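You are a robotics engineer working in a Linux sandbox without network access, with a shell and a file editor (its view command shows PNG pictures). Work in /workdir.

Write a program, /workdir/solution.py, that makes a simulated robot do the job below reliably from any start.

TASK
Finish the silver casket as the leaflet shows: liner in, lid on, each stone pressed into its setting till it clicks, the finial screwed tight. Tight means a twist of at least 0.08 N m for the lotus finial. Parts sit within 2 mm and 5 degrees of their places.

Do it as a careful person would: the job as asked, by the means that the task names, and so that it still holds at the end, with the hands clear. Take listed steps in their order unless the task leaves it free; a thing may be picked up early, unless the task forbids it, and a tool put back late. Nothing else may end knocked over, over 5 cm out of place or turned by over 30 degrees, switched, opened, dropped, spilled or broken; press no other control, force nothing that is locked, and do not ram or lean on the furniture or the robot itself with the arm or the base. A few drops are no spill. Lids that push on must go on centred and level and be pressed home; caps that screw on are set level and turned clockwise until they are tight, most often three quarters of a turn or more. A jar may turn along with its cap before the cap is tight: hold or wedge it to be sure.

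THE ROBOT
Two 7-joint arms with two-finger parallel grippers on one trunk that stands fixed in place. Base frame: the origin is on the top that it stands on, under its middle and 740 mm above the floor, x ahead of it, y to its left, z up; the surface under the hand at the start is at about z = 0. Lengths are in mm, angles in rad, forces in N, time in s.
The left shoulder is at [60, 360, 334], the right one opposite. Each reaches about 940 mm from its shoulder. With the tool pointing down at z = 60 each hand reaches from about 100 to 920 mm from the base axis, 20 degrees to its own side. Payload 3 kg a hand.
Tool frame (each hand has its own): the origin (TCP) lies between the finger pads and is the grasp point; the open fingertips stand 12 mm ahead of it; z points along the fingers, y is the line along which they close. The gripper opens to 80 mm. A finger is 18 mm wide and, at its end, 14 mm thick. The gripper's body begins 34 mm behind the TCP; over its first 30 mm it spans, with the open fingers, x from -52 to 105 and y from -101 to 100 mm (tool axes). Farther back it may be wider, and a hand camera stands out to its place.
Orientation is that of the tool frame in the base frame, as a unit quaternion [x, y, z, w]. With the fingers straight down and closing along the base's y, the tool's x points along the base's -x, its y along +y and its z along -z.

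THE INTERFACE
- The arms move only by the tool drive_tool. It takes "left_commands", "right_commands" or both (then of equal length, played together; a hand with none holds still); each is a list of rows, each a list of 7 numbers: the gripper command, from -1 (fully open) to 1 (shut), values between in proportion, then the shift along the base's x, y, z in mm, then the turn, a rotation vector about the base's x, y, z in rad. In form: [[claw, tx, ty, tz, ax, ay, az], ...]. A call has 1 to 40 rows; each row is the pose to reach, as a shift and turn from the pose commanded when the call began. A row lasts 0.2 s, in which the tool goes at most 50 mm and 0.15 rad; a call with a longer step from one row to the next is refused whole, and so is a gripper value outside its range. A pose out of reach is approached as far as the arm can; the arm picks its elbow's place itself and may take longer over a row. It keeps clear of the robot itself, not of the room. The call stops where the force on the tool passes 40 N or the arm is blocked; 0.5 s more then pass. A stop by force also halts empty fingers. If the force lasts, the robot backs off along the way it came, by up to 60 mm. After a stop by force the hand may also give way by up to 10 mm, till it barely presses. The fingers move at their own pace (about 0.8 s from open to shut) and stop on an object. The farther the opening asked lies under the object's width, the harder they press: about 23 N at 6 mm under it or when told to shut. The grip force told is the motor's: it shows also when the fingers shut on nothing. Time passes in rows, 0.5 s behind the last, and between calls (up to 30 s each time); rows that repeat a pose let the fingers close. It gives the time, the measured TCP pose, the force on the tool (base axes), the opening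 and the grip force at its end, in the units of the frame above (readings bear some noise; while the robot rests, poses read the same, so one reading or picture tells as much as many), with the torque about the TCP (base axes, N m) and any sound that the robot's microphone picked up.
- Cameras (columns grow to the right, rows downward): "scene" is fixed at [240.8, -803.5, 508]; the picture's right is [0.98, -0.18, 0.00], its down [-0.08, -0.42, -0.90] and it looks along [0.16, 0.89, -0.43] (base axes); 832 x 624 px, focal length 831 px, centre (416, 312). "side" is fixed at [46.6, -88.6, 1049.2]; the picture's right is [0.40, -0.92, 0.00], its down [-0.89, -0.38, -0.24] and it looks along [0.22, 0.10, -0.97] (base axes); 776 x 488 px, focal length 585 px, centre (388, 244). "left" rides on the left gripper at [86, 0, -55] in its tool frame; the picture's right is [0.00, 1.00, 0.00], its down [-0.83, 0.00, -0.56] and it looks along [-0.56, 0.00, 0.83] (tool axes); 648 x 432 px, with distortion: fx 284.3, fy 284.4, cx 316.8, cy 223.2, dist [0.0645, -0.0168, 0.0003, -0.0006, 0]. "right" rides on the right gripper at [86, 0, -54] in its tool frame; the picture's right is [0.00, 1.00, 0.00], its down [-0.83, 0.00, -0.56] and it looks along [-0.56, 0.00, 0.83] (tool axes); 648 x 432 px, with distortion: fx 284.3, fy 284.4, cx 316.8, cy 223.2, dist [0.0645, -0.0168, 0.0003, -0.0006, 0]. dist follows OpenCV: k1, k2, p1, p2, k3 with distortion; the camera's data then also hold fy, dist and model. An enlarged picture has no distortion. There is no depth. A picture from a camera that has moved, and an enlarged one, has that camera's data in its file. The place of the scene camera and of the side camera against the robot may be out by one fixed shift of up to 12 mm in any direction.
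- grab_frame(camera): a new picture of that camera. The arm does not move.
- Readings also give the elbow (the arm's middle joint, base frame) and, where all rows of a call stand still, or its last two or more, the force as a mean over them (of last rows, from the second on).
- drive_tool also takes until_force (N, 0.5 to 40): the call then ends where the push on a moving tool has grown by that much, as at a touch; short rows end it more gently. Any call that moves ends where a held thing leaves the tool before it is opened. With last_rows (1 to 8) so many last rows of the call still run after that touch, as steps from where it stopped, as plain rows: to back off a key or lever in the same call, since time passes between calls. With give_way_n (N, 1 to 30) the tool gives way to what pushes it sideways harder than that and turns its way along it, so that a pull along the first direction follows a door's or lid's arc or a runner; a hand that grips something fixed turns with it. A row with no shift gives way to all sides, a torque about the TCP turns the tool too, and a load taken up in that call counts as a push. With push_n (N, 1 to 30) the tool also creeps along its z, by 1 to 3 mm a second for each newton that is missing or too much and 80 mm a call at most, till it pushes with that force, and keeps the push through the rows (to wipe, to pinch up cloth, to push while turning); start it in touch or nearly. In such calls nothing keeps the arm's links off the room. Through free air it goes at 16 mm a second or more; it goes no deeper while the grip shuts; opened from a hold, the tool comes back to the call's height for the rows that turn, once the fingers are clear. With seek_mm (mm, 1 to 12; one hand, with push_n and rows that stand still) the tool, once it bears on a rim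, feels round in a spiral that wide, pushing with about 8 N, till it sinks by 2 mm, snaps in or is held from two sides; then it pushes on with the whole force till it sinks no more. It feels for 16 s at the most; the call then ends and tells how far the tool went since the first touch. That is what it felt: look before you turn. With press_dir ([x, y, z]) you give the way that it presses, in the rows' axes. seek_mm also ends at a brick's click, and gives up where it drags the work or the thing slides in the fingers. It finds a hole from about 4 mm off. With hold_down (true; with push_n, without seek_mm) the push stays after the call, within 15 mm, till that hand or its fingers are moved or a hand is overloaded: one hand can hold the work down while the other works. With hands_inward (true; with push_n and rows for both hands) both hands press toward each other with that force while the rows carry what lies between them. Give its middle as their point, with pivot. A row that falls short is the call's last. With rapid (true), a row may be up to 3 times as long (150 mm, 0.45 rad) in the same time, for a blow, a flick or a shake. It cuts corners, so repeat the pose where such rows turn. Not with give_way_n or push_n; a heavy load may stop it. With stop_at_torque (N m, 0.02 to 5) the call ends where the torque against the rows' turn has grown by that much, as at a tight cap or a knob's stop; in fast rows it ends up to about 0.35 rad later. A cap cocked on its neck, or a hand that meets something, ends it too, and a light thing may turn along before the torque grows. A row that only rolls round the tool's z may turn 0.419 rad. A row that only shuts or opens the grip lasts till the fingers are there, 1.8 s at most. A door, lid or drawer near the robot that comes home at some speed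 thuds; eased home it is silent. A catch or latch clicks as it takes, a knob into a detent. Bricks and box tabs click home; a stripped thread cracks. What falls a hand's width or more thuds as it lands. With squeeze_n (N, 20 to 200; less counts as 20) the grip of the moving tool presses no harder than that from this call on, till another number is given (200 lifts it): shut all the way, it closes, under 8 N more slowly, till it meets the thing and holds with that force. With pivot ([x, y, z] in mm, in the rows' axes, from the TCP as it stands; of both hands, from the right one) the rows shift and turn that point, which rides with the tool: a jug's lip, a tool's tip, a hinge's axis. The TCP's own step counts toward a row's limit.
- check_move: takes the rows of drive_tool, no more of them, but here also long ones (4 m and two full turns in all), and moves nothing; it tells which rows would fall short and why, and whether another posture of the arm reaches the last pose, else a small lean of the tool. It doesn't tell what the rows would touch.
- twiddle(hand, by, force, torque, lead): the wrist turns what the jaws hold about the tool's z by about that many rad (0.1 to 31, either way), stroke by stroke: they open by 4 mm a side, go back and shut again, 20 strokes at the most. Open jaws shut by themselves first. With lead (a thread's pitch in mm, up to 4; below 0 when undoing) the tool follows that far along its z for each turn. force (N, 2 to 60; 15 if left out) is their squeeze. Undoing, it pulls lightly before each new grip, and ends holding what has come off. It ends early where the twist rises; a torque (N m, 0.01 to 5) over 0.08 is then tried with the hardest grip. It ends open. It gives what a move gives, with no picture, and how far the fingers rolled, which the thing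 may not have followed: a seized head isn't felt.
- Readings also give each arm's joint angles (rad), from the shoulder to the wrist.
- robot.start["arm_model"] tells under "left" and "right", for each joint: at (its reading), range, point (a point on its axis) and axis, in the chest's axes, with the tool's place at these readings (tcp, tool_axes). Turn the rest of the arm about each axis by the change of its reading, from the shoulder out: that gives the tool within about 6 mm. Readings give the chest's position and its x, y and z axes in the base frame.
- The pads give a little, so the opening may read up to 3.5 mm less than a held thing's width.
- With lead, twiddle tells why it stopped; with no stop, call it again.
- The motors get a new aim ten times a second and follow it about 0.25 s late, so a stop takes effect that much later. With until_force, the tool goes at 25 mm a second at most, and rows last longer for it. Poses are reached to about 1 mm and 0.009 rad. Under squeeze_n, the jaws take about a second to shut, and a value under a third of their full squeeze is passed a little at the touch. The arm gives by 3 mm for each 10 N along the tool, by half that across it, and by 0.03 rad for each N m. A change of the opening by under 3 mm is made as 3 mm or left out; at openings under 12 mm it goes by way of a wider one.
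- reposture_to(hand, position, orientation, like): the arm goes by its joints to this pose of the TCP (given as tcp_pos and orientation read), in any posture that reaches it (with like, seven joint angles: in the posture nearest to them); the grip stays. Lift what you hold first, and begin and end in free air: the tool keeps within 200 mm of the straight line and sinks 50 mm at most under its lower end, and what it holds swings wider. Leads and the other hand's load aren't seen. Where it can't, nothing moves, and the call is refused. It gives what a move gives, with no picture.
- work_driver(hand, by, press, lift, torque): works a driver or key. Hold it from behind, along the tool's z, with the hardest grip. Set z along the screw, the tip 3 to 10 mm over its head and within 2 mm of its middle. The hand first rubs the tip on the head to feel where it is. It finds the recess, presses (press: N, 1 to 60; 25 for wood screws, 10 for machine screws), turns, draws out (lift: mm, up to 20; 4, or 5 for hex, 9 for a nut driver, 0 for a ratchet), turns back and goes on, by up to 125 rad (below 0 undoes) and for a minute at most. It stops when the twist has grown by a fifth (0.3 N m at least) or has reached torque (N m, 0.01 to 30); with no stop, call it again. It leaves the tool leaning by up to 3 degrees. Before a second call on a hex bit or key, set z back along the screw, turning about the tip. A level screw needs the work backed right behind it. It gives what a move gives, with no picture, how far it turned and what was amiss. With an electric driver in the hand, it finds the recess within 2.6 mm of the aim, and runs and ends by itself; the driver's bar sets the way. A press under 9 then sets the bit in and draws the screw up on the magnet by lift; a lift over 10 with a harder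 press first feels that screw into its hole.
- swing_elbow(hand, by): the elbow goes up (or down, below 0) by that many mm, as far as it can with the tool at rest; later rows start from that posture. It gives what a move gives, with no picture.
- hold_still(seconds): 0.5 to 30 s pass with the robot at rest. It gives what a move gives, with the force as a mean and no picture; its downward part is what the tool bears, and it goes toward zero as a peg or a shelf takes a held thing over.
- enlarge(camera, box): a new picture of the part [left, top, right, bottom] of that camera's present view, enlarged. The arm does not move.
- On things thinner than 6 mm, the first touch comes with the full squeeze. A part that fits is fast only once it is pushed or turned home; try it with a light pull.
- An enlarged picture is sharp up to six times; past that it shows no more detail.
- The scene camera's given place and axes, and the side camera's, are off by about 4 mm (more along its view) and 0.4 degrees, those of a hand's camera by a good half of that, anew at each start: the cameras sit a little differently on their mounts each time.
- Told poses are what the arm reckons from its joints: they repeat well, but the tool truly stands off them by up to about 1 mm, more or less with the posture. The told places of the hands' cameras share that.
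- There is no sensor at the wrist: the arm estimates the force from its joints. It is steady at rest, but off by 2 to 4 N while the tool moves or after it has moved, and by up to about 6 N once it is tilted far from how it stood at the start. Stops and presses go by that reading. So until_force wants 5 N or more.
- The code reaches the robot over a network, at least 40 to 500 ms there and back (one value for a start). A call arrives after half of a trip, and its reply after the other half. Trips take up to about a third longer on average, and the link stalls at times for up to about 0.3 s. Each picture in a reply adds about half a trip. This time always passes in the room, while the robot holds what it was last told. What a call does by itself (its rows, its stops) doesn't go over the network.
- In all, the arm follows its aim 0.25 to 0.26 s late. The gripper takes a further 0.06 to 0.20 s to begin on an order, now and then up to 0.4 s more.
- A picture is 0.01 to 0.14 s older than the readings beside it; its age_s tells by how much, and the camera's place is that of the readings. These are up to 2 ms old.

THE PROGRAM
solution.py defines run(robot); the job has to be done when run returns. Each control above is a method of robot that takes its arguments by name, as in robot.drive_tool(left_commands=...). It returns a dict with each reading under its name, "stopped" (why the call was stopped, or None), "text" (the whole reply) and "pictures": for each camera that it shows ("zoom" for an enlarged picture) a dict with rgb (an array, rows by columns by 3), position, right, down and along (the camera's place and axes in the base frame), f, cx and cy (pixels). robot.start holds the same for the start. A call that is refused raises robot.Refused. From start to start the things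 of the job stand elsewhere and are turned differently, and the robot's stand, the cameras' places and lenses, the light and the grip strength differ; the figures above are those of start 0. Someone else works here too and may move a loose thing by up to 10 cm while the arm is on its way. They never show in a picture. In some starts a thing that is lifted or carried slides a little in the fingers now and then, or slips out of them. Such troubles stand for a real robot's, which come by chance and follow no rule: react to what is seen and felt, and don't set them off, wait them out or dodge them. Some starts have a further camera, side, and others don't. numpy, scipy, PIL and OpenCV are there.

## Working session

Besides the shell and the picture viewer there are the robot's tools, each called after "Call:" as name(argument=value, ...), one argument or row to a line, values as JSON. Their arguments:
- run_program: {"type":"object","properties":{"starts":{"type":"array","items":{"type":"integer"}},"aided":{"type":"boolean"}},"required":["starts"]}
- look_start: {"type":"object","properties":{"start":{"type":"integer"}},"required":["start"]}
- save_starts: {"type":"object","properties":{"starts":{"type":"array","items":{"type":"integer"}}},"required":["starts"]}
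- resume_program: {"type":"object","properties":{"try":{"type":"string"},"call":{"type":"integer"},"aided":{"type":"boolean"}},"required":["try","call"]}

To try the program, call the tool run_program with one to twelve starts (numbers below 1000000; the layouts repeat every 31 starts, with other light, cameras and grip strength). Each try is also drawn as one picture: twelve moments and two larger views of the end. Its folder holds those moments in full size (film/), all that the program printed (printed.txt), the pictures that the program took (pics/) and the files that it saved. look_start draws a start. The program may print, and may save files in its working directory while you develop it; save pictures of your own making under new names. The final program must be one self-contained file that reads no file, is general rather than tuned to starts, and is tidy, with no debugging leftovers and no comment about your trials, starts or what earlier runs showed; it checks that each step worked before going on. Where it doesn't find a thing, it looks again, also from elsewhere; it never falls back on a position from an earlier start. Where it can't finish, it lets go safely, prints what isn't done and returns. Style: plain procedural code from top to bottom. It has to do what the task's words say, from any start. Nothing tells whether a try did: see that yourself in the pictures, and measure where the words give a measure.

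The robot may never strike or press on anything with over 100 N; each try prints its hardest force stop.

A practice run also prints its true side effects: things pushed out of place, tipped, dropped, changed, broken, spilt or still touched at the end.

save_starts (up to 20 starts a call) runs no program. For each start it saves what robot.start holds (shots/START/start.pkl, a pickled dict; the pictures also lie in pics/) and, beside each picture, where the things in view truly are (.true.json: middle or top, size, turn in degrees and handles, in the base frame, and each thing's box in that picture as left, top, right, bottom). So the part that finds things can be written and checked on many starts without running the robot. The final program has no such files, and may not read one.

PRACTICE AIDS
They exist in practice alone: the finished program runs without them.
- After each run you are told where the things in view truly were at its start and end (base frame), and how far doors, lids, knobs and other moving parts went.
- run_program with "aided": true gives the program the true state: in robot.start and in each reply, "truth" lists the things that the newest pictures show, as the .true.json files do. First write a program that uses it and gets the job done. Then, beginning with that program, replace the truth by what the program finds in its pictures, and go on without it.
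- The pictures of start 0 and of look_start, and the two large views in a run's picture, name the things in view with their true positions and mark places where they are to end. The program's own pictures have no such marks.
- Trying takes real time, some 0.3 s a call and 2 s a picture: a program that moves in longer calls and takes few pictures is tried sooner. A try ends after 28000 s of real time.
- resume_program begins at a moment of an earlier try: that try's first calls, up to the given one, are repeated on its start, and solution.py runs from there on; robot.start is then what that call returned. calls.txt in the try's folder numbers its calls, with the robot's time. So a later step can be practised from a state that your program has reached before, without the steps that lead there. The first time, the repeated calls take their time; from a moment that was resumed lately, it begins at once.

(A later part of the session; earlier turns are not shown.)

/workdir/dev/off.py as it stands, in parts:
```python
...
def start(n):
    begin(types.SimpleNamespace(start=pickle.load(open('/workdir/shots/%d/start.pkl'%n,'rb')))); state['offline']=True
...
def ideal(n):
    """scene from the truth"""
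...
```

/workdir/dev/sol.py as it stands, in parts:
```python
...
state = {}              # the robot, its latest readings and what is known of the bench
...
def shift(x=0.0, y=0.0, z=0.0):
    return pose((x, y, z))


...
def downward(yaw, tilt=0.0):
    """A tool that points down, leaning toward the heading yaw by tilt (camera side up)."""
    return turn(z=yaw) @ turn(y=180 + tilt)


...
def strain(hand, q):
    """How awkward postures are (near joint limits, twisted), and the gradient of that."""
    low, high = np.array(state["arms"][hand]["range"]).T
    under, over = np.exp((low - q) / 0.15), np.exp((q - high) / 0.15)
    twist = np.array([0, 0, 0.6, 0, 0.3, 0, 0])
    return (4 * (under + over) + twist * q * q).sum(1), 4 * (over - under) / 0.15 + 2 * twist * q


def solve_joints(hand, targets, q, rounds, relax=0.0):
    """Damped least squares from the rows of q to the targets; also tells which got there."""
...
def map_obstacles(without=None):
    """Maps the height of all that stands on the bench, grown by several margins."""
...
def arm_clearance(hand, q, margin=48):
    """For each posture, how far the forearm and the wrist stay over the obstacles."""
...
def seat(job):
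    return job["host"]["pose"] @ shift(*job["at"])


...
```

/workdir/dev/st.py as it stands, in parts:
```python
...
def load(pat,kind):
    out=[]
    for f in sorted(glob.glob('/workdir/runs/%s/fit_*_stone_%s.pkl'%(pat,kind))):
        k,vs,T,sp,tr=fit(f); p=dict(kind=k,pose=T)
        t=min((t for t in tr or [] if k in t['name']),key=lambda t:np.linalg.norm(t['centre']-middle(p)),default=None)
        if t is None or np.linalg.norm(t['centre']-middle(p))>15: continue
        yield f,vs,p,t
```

```bash
cd /workdir && cat dev/src/60_plan.py dev/src/70_handle.py
```

```text
# ---------------------------------------------------------------- planning grips

ROUND = ("lid", "garnet", "finial")         # gripped on a round part, from any side
# Where a part is gripped: the height of that point on its axis, how far ahead of the TCP the
# point is best held, and how far at the most.
GRIPS = {"liner": (22, 0, 8), "lid": (19, 7, 10), "finial": (16, 6.5, 10), **dict.fromkeys(STONES, (3.15, 6, 12.2))}
HOVER = {"liner": 90, "lid": 70, **dict.fromkeys(CORNERS, 45)}     # a part is measured from that high over its grip
TILTS = (0, 10, 20, 30, 40, 48, 55, -10, -20, -27, -33)


def width_along(part, axis):
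    """The part's width where it is gripped, along an axis of the base frame."""
    if part["kind"] in CORNERS:
        return np.ptp(corners(part) @ axis)
    return {"liner": 6.0, "lid": 16.0}[part["kind"]]


def closing_yaws(part, step):
    """The tool's headings for gripping a part, each with how far the pads then are from square."""
    kind, R = part["kind"], part["pose"][:3, :3]
    if kind in ROUND:
        level = R[:, 2] if abs(R[2, 2]) < 0.97 else np.array([1, 0, 0])
    else:
        level = R[:, np.abs(R[2, :2]).argmin()]
    for yaw in np.degrees(np.arctan2(level[1], level[0])) + np.arange(0, 360, step):
        across = np.abs(turn(z=yaw)[:3, 1] @ R)
        square = np.hypot(*across[:2]) if kind in ROUND else across[0] if kind == "liner" else across[:2].max()
        yield yaw, np.degrees(np.arccos(min(square, 1)))


def pad_place(kind, slopes):
    """Where on the pads (across, ahead) to hold a part so that at each tilt the fingertips stay
    within the room that there is under the gripped point."""
    across = np.arange(-6, 6.1, 1)
    ahead = np.full(len(across), GRIPS[kind][1], float)
    for tilt, room in slopes:
        down = -downward(0, tilt)[2]
        ahead = np.maximum(ahead, FINGERTIP + (8.4 * abs(down[0]) - across * down[0] - room) / down[2])
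    best = (ahead + 0.25 * np.abs(across)).argmin()
    return across[best], ahead[best]


def resting_lean(kind, leaning):
    """The lean at which a part comes to rest when it is let go at this lean."""
    if kind == "finial":
        return 0 if leaning < 17 else 90
    return 0 if leaning < 38 else 90 if leaning < 103 else 180


def rested(part, T, floor):
    """The pose in which a part comes to rest on a floor when it is let go at T."""
    centre, axis = middle(dict(part, pose=T)), unit(np.cross((0, 0, 1), T[:3, 2]))
    T = shift(*centre) @ turn(*axis * (resting_lean(part["kind"], lean(T)) - lean(T))) @ shift(*-centre) @ T
    return above(T, floor - corners(part, T)[:, 2].min())


def grips(part, yaw_step):
    """The ways to grip a part: the tool's pose, its opening, the tilt to let go at, a cost, and
    whether the part can go straight to its place like that."""
    kind, T = part["kind"], part["pose"]
    point = apply(T, (0, 0, GRIPS[kind][0]))
    offsets, upright = corners(part) - point, lean(T) < 8
    for yaw, skew in closing_yaws(part, yaw_step):
        axis = turn(z=yaw)[:3, 1]
        if kind == "liner" and skew > 16:
            continue
        lengthwise = kind != "turquoise" or abs(axis @ T[:3, 1]) > 0.7
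        opening = width_along(part, axis) + (10 if kind in CORNERS else 20)
        for tilt in TILTS:
            for after in [tilt] if upright else TILTS:
                spin = turn(*axis * (after - tilt))[:3, :3]
                leaning = np.degrees(np.arccos(np.clip(spin[2] @ T[:3, 2], -1, 1)))
                rest = resting_lean(kind, leaning)
                if after != tilt and (rest >= max(resting_lean(kind, lean(T)), 1) or after > 50 and kind != "finial"):
                    continue
                for gap in (2.7, 1.3, 3.8) if kind in CORNERS else (0,):
                    rooms = [-(offsets @ up).min() - gap if gap else 14 if kind == "liner" else 5 for up in ((0, 0, 1), spin[2])]
                    across, ahead = pad_place(kind, [(tilt, rooms[0]), (after, rooms[1] + gap + 2)])     # it may drop a little
                    final = upright and tilt == 0 and skew < 3 and lengthwise and gap in (0, 2.7)
                    cost = skew / 12 + (abs(tilt) + abs(after)) / 60 + 0.4 * (tilt < -25) + 0.4 * (after < -25) + 0.5 * (gap > 3)
                    if not upright:
                        cost += rest / 10 + max(leaning - rest - 8, 0) / 10 + 2 * (not lengthwise) + 0.6 * max(ahead - 9, 0)
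                    if ahead < GRIPS[kind][2] + (gap > 3):
                        yield dict(tool=shift(*point) @ downward(yaw, tilt) @ shift(-across, 0, -ahead),
                                   opening=opening, after=after, final=final, cost=cost + 4 * (not final))


def off_centre_grips(part):
    """Grips beside a hemmed-in part, where one closing finger sweeps it over the level floor to the other."""
    floor = corners(part)[:, 2].min()
    for grip in grips(part, 7.5):
        for share in (0, 0.5, -0.5, 1, -1):
            offset = share * (82 - max(grip["opening"], 20)) / 2
            T = grip["tool"] @ shift(y=offset)
            if abs(state["heights"][2][cells(T[:3, 3])] - floor) < 3:
                yield dict(grip, tool=T, opening=min(grip["opening"] + 2 * abs(offset), 80), final=False,
                           cost=grip["cost"] + 4 * grip["final"] + 2 * abs(share))


def symmetries(kind):
    return range(0, 360, {"garnet": 15, "finial": 15, "amethyst": 90}.get(kind, 180))


def reachable(hand, tools, costs, height):
    """The tool poses that the hand reaches from that height over them, easiest first: the cost,
    the number of the pose and the posture at that height."""
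    usable = np.flatnonzero(np.isfinite(costs))
    if not len(usable):
        return []
    targets = np.array(tools)[usable]
    q, effort = postures(hand, shift(z=height) @ targets)
    lower_q, reached = solve_joints(hand, targets, q, 10, relax=0.03)
    effort[~reached | (arm_clearance(hand, lower_q) < 0)] = np.inf
    return sorted([(costs[i] + effort[k], i, q[k]) for k, i in enumerate(usable) if np.isfinite(effort[k])], key=lambda o: o[0])


def placings(hand, part, hold, job):
    """The tool poses and postures that put a part, held like that, in its place; easiest first."""
    tools = [seat(job) @ shift(z=job["proud"]) @ turn(z=by) @ inverse(hold) for by in symmetries(part["kind"])]
    opening = width_along(part, (part["pose"] @ inverse(hold))[:3, 1]) + 5
    costs = body_crowding(tools) + (finger_crowding(tools, opening) if part["kind"] in STONES else 0)
    return [(cost, tools[i], q) for cost, i, q in reachable(hand, tools, costs, HOVER[part["kind"]])]


def seat(job):
    return job["host"]["pose"] @ shift(*job["at"])


def ranked(part, job, options, settled):
    """The best few of the grips, each with the hand and the posture for it. The settled hand is loath to move."""
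    tools = np.array([option["tool"] for option in options])
    openings = np.array([np.ceil(option["opening"] / 2) * 2 for option in options])
    costs = np.array([option["cost"] for option in options]) + body_crowding(tools)
    costs[clearance(shift(z=HOVER[part["kind"]] / 2) @ tools, HAND_BODY, 2) < 0] = np.inf
    for opening in set(openings[np.isfinite(costs)]):
        same = np.isfinite(costs) & (openings == opening)
        costs[same] += finger_crowding(tools[same], opening, shutting=True)
    found = []
    for hand in HANDS:
        extra = 0.7 * state["parked"][hand] + np.zeros(len(options))
        if settled:
            extra += [min(apart(tool(hand), T)[1] / 12, 1) if hand == settled else 2 for T in tools]
        order = np.argsort(costs + extra)
        ways = []
        for batch in (order[:60], order[60:240], order[240:1200:4]):
            if not ways or ways[0][0] > (costs + extra)[batch].min(initial=np.inf) + 2:
                ways += reachable(hand, tools, np.where(np.isin(np.arange(len(order)), batch), costs + extra, np.inf), HOVER[part["kind"]])
                ways.sort(key=lambda way: way[0])
        for cost, i, q in ways[:14]:
            if any(plan["cost"] < cost for plan in found):
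                break
            plan = dict(options[i], hand=hand, q=q)
            if plan["final"]:
                ends = placings(hand, part, inverse(plan["tool"]) @ part["pose"], job)
                plan["final"] = bool(ends)
                cost += ends[0][0] / 2 if ends else 5
            found.append(dict(plan, cost=cost))
    return sorted(found, key=lambda plan: plan["cost"])


def best_plan(part, job, settled=None):
    """The best way to take up a part; None if there is none."""
    map_obstacles(without=part)
    options = list(grips(part, 15))
    found = ranked(part, job, options, settled)
    if not found or found[0]["cost"] > min(option["cost"] for option in options) + 12:
        found += ranked(part, job, options[:1] + list(off_centre_grips(part)), settled)
    return min(found, key=lambda plan: plan["cost"], default=None)


def free_spots(hand, part, job):
    """Open, level places on the bench where this hand can leave a part for the hand that sets it."""
    heights = state["heights"][2]
    room = np.maximum(distance_within((heights < 1) & (MAP_X > 0)), distance_within(np.abs(heights - 8) < 1) - 30)
    room -= 18 if part["kind"] in CORNERS else 44
    setter = min(HANDS, key=lambda h: abs(np.hypot(*(seat(job)[:2, 3] - (60, 360 * SIDE[h]))) - 560))
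    scores = np.minimum(room, 32) / 8 + np.minimum(distance_within(heights < 35), 115) / 40
    scores -= np.hypot(MAP_X - seat(job)[0, 3], MAP_Y - seat(job)[1, 3]) / 400
    for arm in (hand, setter):
        scores -= np.maximum(np.abs(np.hypot(MAP_X - 60, MAP_Y - 360 * SIDE[arm]) - 540) - 150, 0) / 30
    scores[room < 3] = -np.inf
    return [(MAP_X[at], MAP_Y[at], float(heights[at]), -scores[at]) for at in peaks(scores, 10, 55, -20)]


def ways_down(job, tilt):
    """The tool poses and postures for leaving the held part on a free spot, the tool at that tilt;
    first those after which the part is easiest to take up again."""
    hand, part, hold = state["held"]
    map_obstacles(without=part)
    tools, costs, floors = [], [], []
    for x, y, z, cost in free_spots(hand, part, job):
        for T in (downward(yaw, tilt) for yaw in range(0, 360, 20)):
            centre = middle(dict(part, pose=T @ hold))
            lowest = min(corners(part, T @ hold)[:, 2].min(), apply(T, finger_points(0))[:, 2].min() - 0.6)
            tools.append(shift(x - centre[0], y - centre[1], z - lowest) @ T)
            outward = unit(np.array([x - 60, y - 360 * SIDE[hand]]))
            costs.append(cost + 2 * abs((T @ hold)[:2, 2] @ outward + 0.3))     # a lying part's top to the side
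            floors.append(z)
    if not tools:
        return []
    costs = (costs + body_crowding(tools) + finger_crowding(tools, float(reading(hand, "width")) + 12)
             + crowding(tools, corners(part, hold), ((4, -1, np.inf), (16, -1, 1))))
    found = []
    for cost, i, q in reachable(hand, tools, costs, 25):
        if len(found) == 20 or len(found) > 3 and min(way[0] for way in found) < cost / 2 + 1.5:
            break
        if not any(np.less(apart(tools[i], way[1]), (30, 50)).all() for way in found):
            part["pose"] = rested(part, tools[i] @ hold, floors[i])
            plan = best_plan(part, job)
            found.append((cost / 2 + (plan["cost"] if plan else 50), tools[i], q))
    trace("ways down", [(round(float(way[0]), 1), *way[1][:2, 3].round().astype(int).tolist()) for way in sorted(found, key=lambda way: way[0])[:4]], len(found))  #D
    return [way[1:] for way in sorted(found, key=lambda way: way[0])]


# ---------------------------------------------------------------- taking up and putting down

def slant(hand, T, part):
    """How far from the vertical the hand's camera looks at a part when the tool is at T; None if it
    does not have the whole part in plain sight."""
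    view = dict(state["lens"][hand], tool=T, camera=T @ state["mount"][hand], opening=state["opening"][hand])
    pixels = project(view, middle(part) + 1.3 * (corners(part) - middle(part)))
    ray = np.linspace(middle(part), view["camera"][:3, 3], 30)[2:]
    if sample(unobstructed(view), pixels[:, None]).all() and (ray[:, 2] > state["heights"][2][cells(ray)]).all():
        return np.degrees(np.arccos(unit(ray[-1] - ray[0])[2]))
    return None


def side_steps(hand, part):
    """Tool poses a step from the present one that show a part from other directions: for a small
    part the steepest and the flattest view that can be had."""
    hover = tool(hand)
    axes = np.array([unit(np.cross(hover[:3, 1], (0, 0, -1))), hover[:3, 1], (0, 0, 1)])
    if part["kind"] not in CORNERS:
        orders = [[(-70, 0, 0), (-50, 0, 0), (50, 0, 25), (0, 0, 50)]]
    else:
        steps = [step for step in lattice(range(-90, 91, 30), (0, -70, 70), (0, 30)) if step[:2].any()]
        slants = [(slant(hand, shift(*step @ axes) @ hover, part), step) for step in steps]
        orders = [[step for _, step in sorted((abs(angle - best) + np.linalg.norm(step) / 10, tuple(step))
                                              for angle, step in slants if angle is not None)][:12] for best in (5, 62)]
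    places = [next((T for T in (shift(*step @ axes) @ hover for step in order) if way_is_clear(hand, T)), None) for order in orders]
    return [T for T in places if T is not None]


def look_from_above(hand, part):
    """Measures the part under the hand, from there and from a step or two aside."""
    hover, views = tool(hand), []
    for place in side_steps(hand, part) + [hover]:
        if views and place is not hover:
            move(hand, hover, stride=25)
        move(hand, place, stride=25, rest=2)
        views.append(view_of(hand, part))
        if state["held"]:
            views[-1] = past(views[-1], apply(views[-1]["tool"], corners(*state["held"][1:])))
    return locate(part, views)


def inspect(part):
    """Measures a part from wherever a hand can look down on it. False if it is not there."""
    targets = [shift(*middle(part)) @ shift(z=height) @ downward(yaw, tilt)
               for yaw in range(0, 360, 30) for tilt in (0, 30) for height in (70, 120)]
    map_obstacles()
    hand = travel_to_any(targets, costs=[T[2, 3] / 40 for T in targets])
    if hand:
        map_obstacles(without=part if part["kind"] in CORNERS else None)
        set_opening(hand, 60)
    return bool(hand) and look_from_above(hand, part)


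def approach(part, job):
    """Brings a hand over a part and measures it there. Gives the plan for taking it up, or None
    if the part is not there."""
    hand, height, measured = None, HOVER[part["kind"]], False
    for _ in range(14):
        plan = best_plan(part, job, settled=hand)
        trace("plan", part["kind"], middle(part), plan and (plan["hand"][0], round(float(plan["cost"]), 1), plan["final"], round(heading(plan["tool"]) + 180), round(np.degrees(np.arcsin(plan["tool"][2, 0]))), plan["after"], round(plan["opening"])))  #D
        if plan is None and measured:
            break
        if plan is None:
            there = inspect(part)
        else:
            gap, angle = apart(tool(plan["hand"]), above(plan["tool"], height))
            if plan["hand"] == hand and gap < 12 and angle < 10:
                return plan
            hand = plan["hand"] if travel(plan["hand"], plan["tool"], plan["q"], height) else None
            if hand is None:
                continue
            set_opening(hand, max(plan["opening"], 40))
            there = look_from_above(hand, part)
        if not there:
            return None
        measured = True
    raise Stuck(f"the {part['kind']} lies where neither hand can take it up")


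def squared(part, T):
    """A part's pose once the fingers of the tool at T have turned it square to their pads."""
    if part["kind"] in ROUND or lean(part["pose"]) > 8:
        return part["pose"]
    return part["pose"] @ turn(z=(heading(T) - heading(part["pose"]) + 45) % 90 - 45)


def take_up(hand, part, target, opening):
    """Grips a part from above and lifts it. False if something is in the fingers' way or the grip fails."""
    height = tool(hand)[2, 3] - target[2, 3]
    state["opening"][hand] = opening
    settle(hand, above(target, height), within=1.0)
    if not (lower(hand, height - 6) or lower(hand, 5, stride=1.2)):
        settle(hand, target, within=0.5, until_force=9)
        set_opening(hand, 0)
        trace("gripped", part["kind"], "width", reading(hand, "width"), "off", difference(target, tool(hand))[0])  #D
        hold = inverse(tool(hand)) @ squared(part, tool(hand))
        hold[1, 3] -= apply(hold, (0, 0, GRIPS[part["kind"]][0]))[1]
        if holds(hand, part):
            nudge(hand, (0, 0, 12), stride=3, rest=2)
            if holds(hand, part):
                state["held"] = (hand, part, hold)
            else:
                trace("grip lost", reading(hand, "width"))  #D
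                lower(hand, 12, stride=1.5, force=6)
        if not state["held"]:
            set_opening(hand, opening)
    else: trace("blocked", difference(target, tool(hand))[0])  #D
    nudge(hand, (0, 0, target[2, 3] + 45 - tool(hand)[2, 3]), stride=12)
    return bool(state["held"])


def let_go(by):
    """Opens the holding hand a little and draws it straight up."""
    hand, part, hold = state["held"]
    part["pose"], state["held"] = tool(hand) @ hold, None
    set_opening(hand, reading(hand, "width") + by)
    nudge(hand, (0, 0, 24), stride=6)


def put_down(job, tilt):
    """Sets the held part down on a free spot, the tool at that tilt or as near it as can be."""
    hand, part, _ = state["held"]
    for share in (1, 0.85, 0.6, 0):
        for target, q in ways_down(job, tilt * share)[:5]:
            if travel(hand, target, q, 25):
                if not lower(hand, tool(hand)[2, 3] - target[2, 3] - 5, force=8):
                    lower(hand, 5.4, stride=1, force=6)
                let_go(by=12)
                part["pose"] = rested(part, part["pose"], state["heights"][2][cells(middle(part))])
                trace("put down", show(part["pose"]), "tilt", tilt * share)  #D
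                return
    raise Stuck(f"there is no room to put the {part['kind']} down")
```

```bash
cd /workdir && cat dev/src/80_assemble.py dev/src/90_main.py dev/src/99_trace.py; grep checks runs/030_start28/trace.txt | sed 's/left hand would fall short: row 1 (row 1: //g'
```

```text
# ---------------------------------------------------------------- putting the parts in their places

def held_pose(hand, part, hold):
    """Where the held part now sits in the hand; None if it has slid too far to be set like that."""
    kind = part["kind"]
    view = view_of(hand, dict(part, pose=tool(hand) @ hold))
    expected = view["tool"] @ hold
    if kind in STONES:
        dump("held", kind, [view], expected, None)  #D
        outline = stone_outline(view, kind, middle(dict(part, pose=expected)))
        if outline is None:
            return None
        rim = -outline["reach"][COMPASS[:, 1].argmin()]             # the picture shows its base uppermost
        slid = (rim - project(view, corners(part, expected))[:, 1].min()) / magnification(view, expected[:3, 3])
        trace("in hand", kind, "slid", slid)  #D
        return hold if abs(slid) < 1.6 else None
    if kind == "finial":
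        T, quality = fit_shape(kind, [view], expected, [1.5, 1.5, 0.1, 0.1, 0.1, 0.1])
        trace("in hand finial", difference(expected, T)[0], quality)  #D
        return hold if quality > 0.25 and apart(T, expected)[0] < 2.2 else None
    T, quality = best_shape(kind, [view], [(expected, [1, 1, 1, 1, 1, 1.5]), (expected, [3, 3, 3, 5, 5, 5])], 0.6)
    good = quality > 0.45 and lean(T) < 7
    trace("in hand", kind, "moved (tool axes)", (inverse(view["tool"]) @ T)[:3, 3] - hold[:3, 3], np.degrees(difference(expected, T)[1]), quality, good)  #D
    return inverse(view["tool"]) @ T if good else None


def aim(hand, part, hold, job):
    """The tool pose that seats the held part."""
    now = tool(hand) @ hold
    goal = shift(*seat(job)[:3, 3]) @ turn(z=heading(seat(job)))
    if part["kind"] in ("garnet", "finial"):
        goal = shift(*goal[:3, 3]) @ turn(z=heading(now))
    else:
        goal = min((goal @ turn(z=by) for by in symmetries(part["kind"])), key=lambda T: apart(T, now)[1])
    if part["kind"] in CORNERS:
        level = downward(heading(goal) - heading(now) + heading(tool(hand)) + 180)
        return shift(*goal[:3, 3] - (level @ hold)[:3, 3]) @ level
    return goal @ inverse(hold)


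def bring(hand, part, hold, job):
    """Carries the held part over its place and measures both. Gives how it is held there; None if
    it has to be put down again."""
    for _ in range(4):
        ways = placings(hand, part, hold, job)
        if ways and travel(hand, *ways[0][1:], HOVER[part["kind"]]):
            return held_pose(hand, part, hold) if look_from_above(hand, job["host"]) else None
    return None


def set_box(hand, part, hold, target, job):
    """Lowers the liner or the lid into the casket and presses it home. True if it then sits in
    its place; if it sticks on the way, the hand keeps it."""
    entry = height = 42 if part["kind"] == "liner" else 12
    move(hand, above(target, entry + 4), stride=12)
    settle(hand, above(target, entry))
    for stride in (1.5, 1, 1):          # the rim may guide it in with a touch or two
        touched = height > 4 and lower(hand, height - 3, stride=stride)
        before, height = height, tool(hand)[2, 3] - target[2, 3]
        trace("box going down", touched, difference(target, tool(hand))[0], reading(hand, "ft_force"))  #D
        if not touched or height > before - 1:
            break
    if height < 5:
        lower(hand, 14, stride=0.6, force=18)
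    trace("box down", part["kind"], difference(target, tool(hand))[0], reading(hand, "ft_force"))  #D
    if tool(hand)[2, 3] > target[2, 3] + 3:
        nudge(hand, (0, 0, entry + 20), stride=6)
        return False
    let_go(by=12)
    part["pose"] = seat(job)
    if part["kind"] == "lid":
        move(hand, above(target, HOVER["lid"]), stride=25)
        if not look_from_above(hand, part):
            return False
    return np.abs(part["pose"][:3, 3] - seat(job)[:3, 3]).max() < 2.5 and lean(part["pose"]) < 1.5


def clicked():
    return state["heard"].rfind("snap") > state["heard"].rfind("pop")


def press(hand, target):
    """Presses with the shut fingertips, step by step and free of side force, till a click comes."""
    set_opening(hand, 0)
    move(hand, above(target, 10), stride=8)
    settle(hand, above(target, 7))
    idle = reading(hand, "ft_force")
    nudge(hand, (0, 0, -5), stride=0.8, rest=2)
    for _ in range(20):
        force = reading(hand, "ft_force") - idle
        trace("  press", difference(target, tool(hand))[0], force)  #D
        if clicked() or force[2] > 33 or tool(hand)[2, 3] < target[2, 3] - 3:
            break
        if not nudge(hand, (0.12 * force[0], 0.12 * force[1], -1), stride=0.5, rest=2):
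            break
    trace("pressed", clicked(), difference(target, tool(hand))[0], reading(hand, "ft_force") - idle)  #D
    nudge(hand, (0, 0, 45), stride=10)


def set_stone(hand, part, hold, target, job):
    """Stands a stone in the mouth of its setting and presses it home. True if it clicked in;
    otherwise the hand takes it out again."""
    move(hand, above(target, 10), stride=8)
    settle(hand, above(target, 6), within=0.25)
    state["heard"] = ""
    idle = reading(hand, "ft_force")  #D
    nudge(hand, (0, 0, -5), stride=0.8, rest=2)
    trace("stone down", part["kind"], difference(target, tool(hand))[0], reading(hand, "ft_force") - idle)  #D
    let_go(by=6)
    top = seat(job)[:3, 3] + (0, 0, CORNERS[part["kind"]][:, 2].max() + FINGERTIP)
    press(hand, pose(top, target[:3, :3]))
    if clicked():
        part["pose"] = target @ hold
        return True
    take_up(hand, part, above(target, 1.3), width_along(part, target[:3, 1]) + 8)
    return False


def twist(hand, by):
    """Turns the finial with the fingers. Gives how far they rolled and why they stopped."""
    reply = call("twiddle", hand=hand, by=by, force=15, torque=0.14, lead=PITCH * np.sign(by).item())
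    trace("twist", by, reply.get("fingers rolled"), reply["stopped"], tool(hand)[:3, 3], reading(hand, "width"))  #D
    return abs(reply.get("fingers rolled") or 0), reply["stopped"] or ""


def screw_on(hand, part, hold, target, job):
    """Sets the finial on the stud and screws it down. True if it ran down the thread to a tight
    stop; otherwise the hand takes it off again."""
    move(hand, above(target, 16), stride=8)
    settle(hand, above(target, 11), within=0.25)
    lower(hand, 12, stride=1, force=6)
    trace("finial down", difference(target, tool(hand))[0])  #D
    if tool(hand)[2, 3] < target[2, 3] + 7.6:
        keep()  #D
        turned, stop = 0, ""
        while turned < 60 and not stop:
            rolled, stop = twist(hand, 12.6)
            turned += max(rolled, 1)
            state["opening"][hand] = float(reading(hand, "width"))
            nudge(hand, (*(target - tool(hand))[:2, 3], 0), stride=2)
        if turned > 22 and "twist" in stop:
            part["pose"], state["held"] = seat(job), None
            nudge(hand, (0, 0, 45), stride=8)
            return True
        for _ in range(3):
            if reading(hand, "grasp_force") < 3:
                twist(hand, -25.0)
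        set_opening(hand, 0)
    nudge(hand, (0, 0, 45), stride=4)
    return False


def next_part(kind):
    """The likeliest loose part of that kind; looks over the bench again if none is known."""
    for again in range(3):
        if again:
            survey()
        loose = [part for part in parts_of(kind) if not part.get("set")]
        if loose:
            return max(loose, key=lambda part: part["score"])
    raise Stuck(f"no loose {kind} is to be seen")


def attempt(part, job):
    """Takes a part up and sets it in its place (True), or on a free spot for a better grip."""
    plan = approach(part, job)
    if plan is None:
        state["missing"].append((part["kind"], middle(part)))
        survey()
        return False
    hand = plan["hand"]
    if not take_up(hand, part, plan["tool"], plan["opening"]):
        state["refused"][hand].append(plan["q"])
        survey()
        return False
    hold = bring(*state["held"], job) if plan["final"] else None
    if hold is not None:
        state["held"] = (hand, part, hold)
        setter = set_stone if part["kind"] in STONES else screw_on if part["kind"] == "finial" else set_box
        if setter(hand, part, hold, aim(hand, part, hold, job), job):
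            return True
    if state["held"]:
        put_down(job, plan["after"])
    return False


def install(job):
    """Goes on fetching a part of the job's kind until one sits in its place."""
    for _ in range(16):
        part = next_part(job["kind"])
        part["score"] = 2
        try:
            if attempt(part, job):
                part["set"] = True
                return
        except Slipped:
            trace("slipped")  #D
            survey()
    raise Stuck(f"the {job['kind']} would not go in its place")


# ---------------------------------------------------------------- the job

# Each step: the part, what it goes on, its place there, and how far it stands proud at first.
STEPS = ([("liner", "casket", (0, 0, 16), 0), ("lid", "casket", (0, 0, 46), 0)]
         + [(kind, "lid", (*at, LID_TOP), 1.5) for kind in STONES for at in SETTINGS[kind]]
         + [("finial", "lid", (0, 0, BOSS_TOP), 4)])


def begin(robot):
    start = robot.start
    state.clear()
    state.update(robot=robot, now=start, heard="", parts=[], missing=[], surveys=0, held=None, steps=list(STEPS), random=np.random.default_rng(0),
                 arms=start["arm_model"], chest=np.array(start["chest position"], float),
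                 opening={hand: 80.0 for hand in HANDS}, parked={hand: False for hand in HANDS},
                 refused={hand: [] for hand in HANDS})
    state["lens"] = {hand: start["pictures"][hand] for hand in HANDS}
    state["told mount"] = {hand: inverse(tool(hand)) @ told_camera(state["lens"][hand]) for hand in HANDS}
    state["mount"] = dict(state["told mount"])
    unseen = np.clip(1.5 * (MAP_X - 340), 90, 275) + 900 * (MAP_X > 740)
    state["ground"] = np.maximum(robot_heights(), unseen).astype(np.float32)
    map_obstacles()


def prepare():
    """Calibrates the hand cameras, maps the bench and makes sure of the casket's place."""
    for hand in HANDS:
        hand_back_off(hand)
    for hand in HANDS:
        calibrate(hand)
    for _ in range(4):
        survey()
        for casket in parts_of("casket"):
            if inspect(casket):
                return
            state["missing"].append(("casket", middle(casket)))
            casket["set"] = False
    raise Stuck("the casket is not to be seen")


def assemble():
    while state["steps"]:
        keep()  #D
        kind, host, at, proud = state["steps"][0]
        install(dict(kind=kind, host=parts_of(host)[0], at=at, proud=proud))
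        state["steps"].pop(0)


def withdraw():
    """Lowers whatever is still held until it rests, lets go and lifts the hands clear."""
    if state["held"]:
        hand, state["held"] = state["held"][0], None
        for _ in range(6):
            if lower(hand, 80, stride=2.5, force=7):
                break
        set_opening(hand, reading(hand, "width") + 12)
    for hand in HANDS:
        rise(hand, 250)


def run(robot):
    begin(robot)
    try:
        prepare()
        assemble()
    except (Stuck, robot.Refused) as reason:
        print(f"Stopped: {reason}. Not done:", ", ".join(step[0] for step in state["steps"]))
    withdraw()
np.set_printoptions(precision=2, suppress=True, linewidth=200, legacy="1.25")  #D
def trace(*words):  #D
    line = " ".join([f"[{state.get('now',{}).get('time_s',0):.0f}]"] + [str(round(float(w), 2) if isinstance(w, (float, np.floating)) else w) for w in words])  #D
    if state.get("offline"): print(line)  #D
    else: open("trace.txt", "a").write(line + "\n")  #D
def show(T): return np.r_[T[:3, 3], heading(T), lean(T)]  #D
def check(part):  #D
    near = [t for t in state.get("truth") or [] if part["kind"] in t["name"].split()[-1]]  #D
    if near:  #D
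        t = min(near, key=lambda t: np.linalg.norm(t["centre"] - middle(part)))  #D
        trace("   truth err", part["kind"], middle(part) - t["centre"], "yaw", (heading(part["pose"]) - t["yaw"] + 45) % 90 - 45, "tilt", t["tilt"])  #D
def keep():  #D
    import pickle; pickle.dump({k: v for k, v in state.items() if k not in ("robot", "now", "heights")}, open("state_%02d_%.2f.pkl" % (11 - len(state["steps"]), state["now"]["time_s"]), "wb"))  #D
def dump(tag, kind, views, start, spread):  #D
    if state.get("offline") or state.get("dumped") is views[-1]["rgb"]: return  #D
    import pickle; state["dumped"] = views[-1]["rgb"]; state["dumps"] = state.get("dumps", 0) + 1  #D
    pickle.dump((kind, [{k: v for k, v in view.items() if k != "log"} for view in views], start, spread, state.get("truth")), open("fit_%04d_%03d_%s_%s.pkl" % (state["now"]["time_s"], state["dumps"], tag, kind), "wb"))  #D
def watch(control, reply):  #D
    for hand in HANDS if "left_tcp_pos" in reply else ():  #D
        q = np.array(reply[hand + "_joint angles"]); old = state.setdefault("oldq", {}).get(hand, q)  #D
        if abs(q[2] - old[2]) > .45 or hand not in state["oldq"]: trace("  swivel", hand, control, reading(hand, "tcp_pos"), q); state["oldq"][hand] = q  #D
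[10]   checks [((263, 460, 140), 'joint 4 at its end'), ((263, 460, 128), 'joint 4 at its end'), ((263, 460, 116), 'joint 4 at its end'), ((234, 414, 116), 'joint 4 at its end'), ((234, 306, 116), 'joint 4 at its end'), ((292, 506, 116), 'ok'), ((234, 506, 116), 'joint 4 at its end')]
[27]   checks [((263, 460, 140), 'joint 4 at its end'), ((263, 460, 128), 'joint 4 at its end'), ((263, 460, 116), 'joint 4 at its end'), ((234, 414, 116), 'joint 4 at its end'), ((234, 306, 116), 'joint 4 at its end'), ((292, 506, 116), 'ok'), ((234, 506, 116), 'joint 4 at its end')]
[46]   checks [((263, 460, 140), 'the arm would meet'), ((263, 460, 128), 'the arm would meet'), ((263, 460, 116), 'the arm would meet'), ((234, 414, 116), 'the arm would meet'), ((234, 306, 116), 'the arm would meet'), ((292, 506, 116), 'the arm would meet'), ((234, 506, 116), 'the arm would meet')]
[57]   checks [((263, 460, 140), 'the arm would meet'), ((263, 460, 128), 'the arm would meet'), ((263, 460, 116), 'joint 4 at its end'), ((234, 414, 116), 'the arm would meet'), ((234, 306, 116), 'joint 4 at its end'), ((292, 506, 116), 'ok'), ((234, 506, 116), 'joint 4 at its end')]
```

```bash
cd /workdir/dev && cat off.py | head -70; cat t_seq.py; cat ed.py; cat build.sh; python3 -c "
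import pickle
s=pickle.load(open('../shots/28/start.pkl','rb'))
print(s['arm_model']['left']['range'])"
```

```text
import sol,pickle,time,types,json,glob,os,re,numpy as np,cv2
from sol import *
from vis import sheet
def start(n):
    begin(types.SimpleNamespace(start=pickle.load(open('/workdir/shots/%d/start.pkl'%n,'rb')))); state['offline']=True
def pic(f):
    f=os.path.splitext(f)[0]; c=json.load(open(f+'.json')); c['rgb']=cv2.imread(f+'.png')[:,:,::-1].copy(); return c
def view(f,hand,w):
    state['now']=dict(state['now'],**{hand+'_width':w}); return make_view(hand,pic(f))
def surveyed(n,run='013'):
    start(n); fs=[f for f in sorted(glob.glob('/workdir/runs/%s_start%d/pics/*.png'%(run,n))) if '/000_' not in f and 'zoom' not in f]
    return [view(f,'left' if 'left' in f else 'right',8) for f in fs]
def truth(n):
    out={}
    for f in glob.glob('/workdir/shots/%d/pics/*.true.json'%n):
        for t in json.load(open(f))['things']: out[(t['name'],tuple(t['centre']))]=t
    return list(out.values())
SET=[0,1,3,6,10,11,12,14,19,25,28,30]
K4=np.load('/workdir/dev/k004.npy'); K4T=pose(K4[:3],turn(*K4[3:6])[:3,:3])
def pk(f,hand='right',w=None):
    c=pickle.load(open(f,'rb')); state['now']=dict(state['now'],**{hand+'_width':c['reading'][hand+'_width'] if w is None else w}); return make_view(hand,c)
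def draw(v,P,col=(0,255,0),im=None):
    im=v['rgb'][:,:,::-1].copy() if im is None else im
    for u in project(v,P): cv2.circle(im,(int(round(u[0]*8)),int(round(u[1]*8))),8,col,-1,cv2.LINE_AA,3)
    return im
def scene(n):
    f='/tmp/scene%d.pkl'%n; start(n)
    if not os.path.exists(f):
        vs=surveyed(n); found=read_bench(vs,[]); T=truth(n)
        for p in found:
            if sum(o['kind']==p['kind'] for o in state['parts'])<len(SETTINGS.get(p['kind'],'1')): state['parts'].append(p)
        for p in state['parts']:
            t=min(T,key=lambda t:np.hypot(*(t['centre']-middle(p))[:2]))
            if p['kind'] in STONES and p['kind'] in t['name']: p['pose']=shift(*t['centre'])@turn(z=t['yaw'])@turn(y=t['tilt'])@shift(z=-5)
        pickle.dump((state['parts'],state['ground']),open(f,'wb'))
    state['parts'],state['ground']=pickle.load(open(f,'rb'))
    by=lambda k:[p for p in state['parts'] if p['kind']==k]; casket=by('casket')[0]; lid=by('lid')[0]
    return [dict(kind='liner',host=casket,at=(0,0,16),proud=0,p=by('liner')[0]),dict(kind='lid',host=casket,at=(0,0,46),proud=0,p=lid)]+[dict(kind=k,host=lid,at=(*a,10),proud=1.5,p=p) for k in STONES for a,p in zip(SETTINGS[k],by(k))]+[dict(kind='finial',host=lid,at=(0,0,24),proud=4,p=by('finial')[0])]
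def fit(f):
    kind,vs,T,sp,tr=pickle.load(open(f,'rb'))
    for v in vs: v['log']=np.log(cv2.GaussianBlur(np.asarray(v['rgb'],np.float32),(0,0),.8)+12); v['grain']=np.median(np.linalg.norm(np.diff(v['log'],axis=0),axis=2))
    return kind,vs,T,sp,tr
def kept(run,step,k=0):
    n=int(run.split('start')[1]); start(n); now=state['now']
    state.update(pickle.load(open(sorted(glob.glob('/workdir/runs/%s/state_%02d_*.pkl'%(run,step)))[k],'rb'))); state['offline']=True; state['now']=dict(now); map_obstacles()
def ideal(n):
    """scene from the truth"""
    start(n); T=truth(n); by=lambda k:[t for t in T if t['name'].endswith(k)]
    def P(kind,t,h): return dict(kind=kind,score=1,pose=shift(*t['centre'])@turn(z=t['yaw'])@turn(y=t['tilt'])@shift(z=-h))
    board=[P('board',t,4) for t in by('board')]
    c=by('silver casket'); casket=P('casket',c[0],32) if c else dict(kind='casket',score=1,pose=shift(*CASK[n],0)@turn(z=-90))
    casket['set']=True
    parts=[casket]+board+[P('liner',t,14) for t in by('liner')]+[P('lid',t,16) for t in by('lid') if 'casket' in t['name']]+[P(k,t,5) for k in STONES for t in by(k)]+[P('finial',t,17) for t in by('finial')]
    g=1.75*(MAP_X-600)
    for t in by('leaflet'):
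        o=(MAP_X-t['centre'][0]+1j*(MAP_Y-t['centre'][1]))*np.exp(-1j*np.radians(t['yaw']+90))
        g=np.maximum(g,1.75*(o.real+96+3)-5*np.maximum(np.abs(o.imag)-225,0))
    g=g.clip(0,272)+900*(MAP_X>690)
    g=np.max([g,np.clip(1.4*(np.abs(MAP_Y-casket['pose'][1,3])-450),0,210),robot_heights()],0)
    for t in by('link rest'): g=np.maximum(g,43*footprint(apply(shift(*t['centre'])@turn(z=t['yaw']),block(t['size'][0]/2,t['size'][1]/2,1))))
    state['ground']=g.astype(np.float32); state['parts']=parts
    by=lambda k:[p for p in parts if p['kind']==k]; lid=(by('lid')+[dict(kind='lid',pose=casket['pose']@shift(z=46))])[0]
    return [dict(kind='liner',host=casket,at=(0,0,16),proud=0,p=p) for p in by('liner')]+[dict(kind='lid',host=casket,at=(0,0,46),proud=0,p=p) for p in by('lid')]+[dict(kind=k,host=lid,at=(*a,10),proud=1.5,p=p) for k in STONES for a,p in zip(SETTINGS[k],by(k))]+[dict(kind='finial',host=lid,at=(0,0,24),proud=4,p=p) for p in by('finial')]
CASK={0: (263, 10), 1: (263, 60), 2: (263, 60), 3: (213, 110), 4: (263, 60), 5: (213, 10), 6: (263, 110), 7: (263, 110), 8: (263, 60), 9: (263, 60), 10: (213, 60), 12: (263, 260), 13: (213, 10), 14: (263, 60), 15: (263, 10), 16: (263, 60), 17: (263, 60), 18: (213, 110), 19: (263, 110), 20: (263, 10), 21: (263, 60), 22: (263, 160), 23: (263, 60), 24: (263, 60), 26: (263, 60), 27: (263, 60), 28: (263, 460), 29: (263, 60), 30: (213, 10),11:(263,60),25:(263,160)}
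# simulate whole plan sequences offline
from off import *
import sys,sol
sol.trace=lambda *a: None
for n in [int(a) for a in sys.argv[1:]] or range(31):
    out=[]; jobs=ideal(n); t0=time.time()
    for j in jobs:
        p=j['p']; s=[]
        for k in range(6):
            o=best_plan(p,j)
            if not o: s.append('NONE'); break
            tilt=round(np.degrees(np.arcsin(o['tool'][2,0])))
            if o['final']:
                if s or o['cost']>7: s.append('%s%.0f'%(o['hand'][0],o['cost']))
                break
            s.append('(%d,%d)%s%.0f:%d>%d'%(*middle(p)[:2],o['hand'][0],o['cost'],tilt,o['after'])+('w%d'%o['opening'] if o['opening']>45 else ''))
            hold=inverse(o['tool'])@p['pose']; hold[1,3]-=apply(hold,(0,0,GRIPS[p['kind']][0]))[1]
            state['held']=(o['hand'],p,hold); state['now']=dict(state['now'],**{o['hand']+'_width':width_along(p,o['tool'][:3,1])})
            for share in (1,.85,.6,0):
                W=ways_down(j,o['after']*share)
                if W: break
            state['held']=None
            if not W: s.append('NOROOM'); break
            if share<1: s.append('share%.2f'%share)
            T=W[0][0]@hold; p['pose']=rested(p,T,state['heights'][2][cells(middle(dict(p,pose=T)))])
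        else: s.append('LOOP')
        if len(s)>(2 if j['kind']=='finial' or 1 else 0) or s and s[-1][0] in 'NL': out.append(j['kind'][:3]+' '+' '.join(s)+';')
        p['pose']=seat(j)
    print(n,'%.0fs'%(time.time()-t0),' '.join(out),flush=True)
def sub(f,a,b):
    s=open('/workdir/dev/src/'+f).read(); assert s.count(a)==1,(f,a,s.count(a)); open('/workdir/dev/src/'+f,'w').write(s.replace(a,b))
def redef(f,name,new):
    """replace top-level def name by new text"""
    import re
    s=open('/workdir/dev/src/'+f).read()
    m=re.search(r'^def %s\(.*?(?=^\S|\Z)'%name,s[:],re.S|re.M) if False else None
    i=s.index('\ndef %s('%name)+1 if ('\ndef %s('%name) in s else None
    assert i is not None,(f,name)
    m=re.search(r'\n\n\n(?=\S)|\n*\Z',s[i:]); j=i+m.start()
    new=new.strip('\n')
    out=s[:i]+new+s[j:] if new else s[:i]+s[j:].lstrip('\n')
    open('/workdir/dev/src/'+f,'w').write(out)
#!/bin/bash
# build.sh [final]  -> /workdir/solution.py (and dev/sol.py for offline use)
cd /workdir/dev
cat src/*.py > sol.py
if [ "$1" = final ]; then grep -v '#D$' sol.py > ../solution.py; else cp sol.py ../solution.py; fi
[ -n "$2" ] && cat "$2" >> ../solution.py
python3 -c "import ast;ast.parse(open('/workdir/solution.py').read())"
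[[-2.86234, 2.86234], [-1.72788, 1.72788], [-2.86234, 2.86234], [0.10472, 3.03687], [-2.86234, 2.86234], [-0.57596, 3.12414], [-3.64774, 2.07694]]
```

```bash
cd /workdir/dev && cat > _a.py <<'E'
from off import *
jobs=ideal(28); h='left'
low,high=np.array(state['arms'][h]['range']).T
rng=np.random.default_rng(0)
for j in jobs: j['p']['pose']=seat(j)
map_obstacles()
for P in ((263,460),(234,414),(234,306),(292,414),(234,506),(292,506)):
  for z in (38,65,92,110,125,140,150):
    out=[]
    for yaw in (0,90,180,270):
        T=shift(*P,z)@downward(yaw); N=300
        q,ok=solve_joints(h,np.tile(T,(N,1,1)),rng.uniform(low,high,(N,7)),60,relax=.15)
        c=np.where(ok&(arm_clearance(h,q)>0),strain(h,q)[0],np.inf); i=c.argmin()
        out.append('%5.1f'%c[i]+(' '+str(q[i]) if yaw in(0,180) and np.isfinite(c[i]) else ''))
    print(P,z,*out)
E
python3 _a.py
```

```text
(263, 460) 38   2.8 [-0.6   0.26  0.45  2.84  2.09 -0.13 -2.26]   2.7   2.7 [-0.31  0.27 -0.43  2.82 -2.18 -0.14 -1.69]   2.8
(263, 460) 65   3.6 [-1.02  0.23  0.77  2.78  2.44 -0.25 -2.72]   3.6   3.6 [ 0.21  0.25 -0.91  2.81 -2.31 -0.27 -1.5 ]   3.5
(263, 460) 92   4.8 [-1.49  0.22  1.23  2.78  2.51 -0.35 -2.8 ]   5.0   5.4 [ 0.74  0.35 -1.46  2.84 -2.19 -0.43 -1.61]   5.5
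(263, 460) 110   6.3 [-1.82  0.35  1.61  2.82  2.31 -0.48 -2.58]   5.9   6.1 [ 0.9   0.31 -1.59  2.81 -2.37 -0.46 -1.41]   6.0
(263, 460) 125   inf   7.0   inf   8.4
(263, 460) 140   inf   inf   inf   9.0
(263, 460) 150   inf   inf   inf   inf
(234, 414) 38   inf   3.8   3.7 [-0.52  0.2  -0.11  2.92 -2.37 -0.03 -1.4 ]   6.8
(234, 414) 65   4.7 [-0.78  0.14  0.71  2.89  2.59 -0.17 -2.68]   4.7   4.6 [-0.91  0.14  0.89  2.92  2.45 -0.17  0.66]   5.0
(234, 414) 92   6.4 [-1.74  0.18  1.69  2.92  2.48 -0.3  -2.55]   6.2   inf   8.1
(234, 414) 110   6.6 [ 1.2  -0.34 -1.21  2.96  2.31 -0.44 -2.34]   6.2   7.6 [ 1.38  0.28 -1.95  2.94 -2.42 -0.4  -1.27]   6.1
(234, 414) 125   6.9 [ 0.82 -0.22 -0.94  2.89  2.69 -0.42 -2.84]   6.6   inf   7.2
(234, 414) 140   7.6 [ 0.71 -0.27 -0.82  2.89  2.7  -0.48 -2.84]   inf   7.3 [-1.42 -0.32  0.9   2.91 -2.6  -0.5  -1.03]   inf
(234, 414) 150   8.6 [ 0.56 -0.28 -0.7   2.88  2.77 -0.51 -2.93]   inf   8.7 [ 0.55 -0.28 -0.7   2.88  2.77 -0.51  0.2 ]   inf
(234, 306) 38   3.7 [ 0.49  0.21  0.12  2.91  2.41 -0.04 -1.79]   inf   3.9 [ 0.57  0.2   0.08  2.93  2.32 -0.02  1.47]   inf
(234, 306) 65   4.6 [-0.28  0.14  0.84  2.91  2.49 -0.17 -1.93]   4.6   4.6 [ 0.85  0.14 -0.8   2.9  -2.51 -0.17 -0.57]   4.8
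(234, 306) 92   5.9 [ 1.99 -0.22 -1.41  2.94  2.38 -0.32 -1.82]   inf   6.2 [ 1.99 -0.26 -1.38  2.97  2.28 -0.34  1.44]   inf
(234, 306) 110   9.5 [ 2.14  0.16 -2.01  2.89 -2.71 -0.35 -3.44]   6.1   7.7 [-1.46  0.21  1.98  2.91  2.59 -0.37  1.05]   6.7
(234, 306) 125   6.6 [ 1.6  -0.32 -1.05  2.93  2.49 -0.46 -1.97]   7.0   7.4 [-1.09 -0.4   1.11  2.96 -2.35 -0.51 -0.75]   6.8
(234, 306) 140   7.6 [ 1.3  -0.27 -0.82  2.89  2.7  -0.48 -2.24]   7.5   7.3 [-0.82 -0.32  0.9   2.91 -2.6  -0.5  -0.43]   8.2
(234, 306) 150   inf   inf   8.9 [ 1.13 -0.27 -0.67  2.88  2.79 -0.5   0.78]   8.9
(292, 414) 38   2.6 [-0.5   0.29  0.57  2.82  2.04 -0.17 -2.  ]   2.6   2.6 [ 0.01  0.3  -0.52  2.79 -2.16 -0.17 -1.46]   2.6
(292, 414) 65   3.4 [-0.91  0.28  0.91  2.77  2.29 -0.29 -2.33]   3.5   3.4 [ 0.35  0.26 -0.79  2.74 -2.41 -0.28 -1.13]   3.4
(292, 414) 92   4.6 [-1.16  0.23  1.11  2.73  2.54 -0.37 -2.63]   4.9   4.7 [ 0.83  0.29 -1.28  2.77 -2.36 -0.4  -1.17]   4.6
(292, 414) 110   6.2 [-1.53  0.36  1.53  2.78  2.31 -0.49 -2.37]   5.7   5.7 [-1.44  0.24  1.39  2.73  2.56 -0.43  0.49]   8.6
(292, 414) 125   6.7 [-1.64  0.27  1.6   2.74  2.55 -0.49 -2.64]   6.8   inf   7.9
(292, 414) 140   inf   inf   inf   inf
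(292, 414) 150   inf   inf   inf   inf
(234, 506) 38   3.3 [-0.32  0.19  0.02  2.95  1.72 -0.   -2.02]   2.8   2.7 [-0.55  0.27 -0.45  2.83 -2.13 -0.14 -1.99]   2.7
(234, 506) 65   3.5 [-1.33  0.25  0.87  2.79  2.35 -0.26 -2.85]   3.5   3.5 [-0.07  0.25 -0.87  2.79 -2.35 -0.26 -1.69]   3.6
(234, 506) 92   4.8 [-1.81  0.27  1.34  2.8   2.38 -0.38 -2.89]   4.8   4.8 [ 0.39  0.25 -1.31  2.79 -2.41 -0.37 -1.6 ]   5.6
(234, 506) 110   6.0 [ 0.64  0.28 -1.56  2.79 -2.43 -0.44  1.56]   6.5   6.2 [-2.06  0.34  1.6   2.81  2.33 -0.47  0.29]   6.1
(234, 506) 125   inf   6.6   8.3 [ 0.93 -0.14 -1.51  2.74  2.79 -0.44 -0.26]   6.9
(234, 506) 140   inf   7.7   inf   8.5
(234, 506) 150   inf   inf   inf   inf
(292, 506) 38   2.4 [ 0.19  0.22 -0.42  2.91  1.32  0.09 -1.54]   2.4   2.5 [-1.28  0.22  0.38  2.92 -1.31  0.08 -2.74]   2.5
(292, 506) 65   3.4 [-1.17  0.35  0.8   2.64  2.36 -0.36 -2.8 ]   3.4   3.4 [-1.17  0.35  0.8   2.64  2.37 -0.36  0.34]   3.4
(292, 506) 92   4.5 [-1.41  0.32  1.03  2.63  2.45 -0.43 -2.9 ]   4.5   4.5 [-1.38  0.31  0.99  2.62  2.48 -0.43  0.2 ]   4.8
(292, 506) 110   5.7 [-1.63  0.35  1.26  2.64  2.41 -0.51 -2.86]   5.5   5.5 [ 0.39  0.28 -1.11  2.61 -2.57 -0.47 -1.22]   5.5
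(292, 506) 125   inf   6.5   6.8 [-1.59  0.23  1.16  2.6   2.69 -0.5  -0.04]   inf
(292, 506) 140   inf   inf   inf   inf
(292, 506) 150   inf   inf   inf   inf
```

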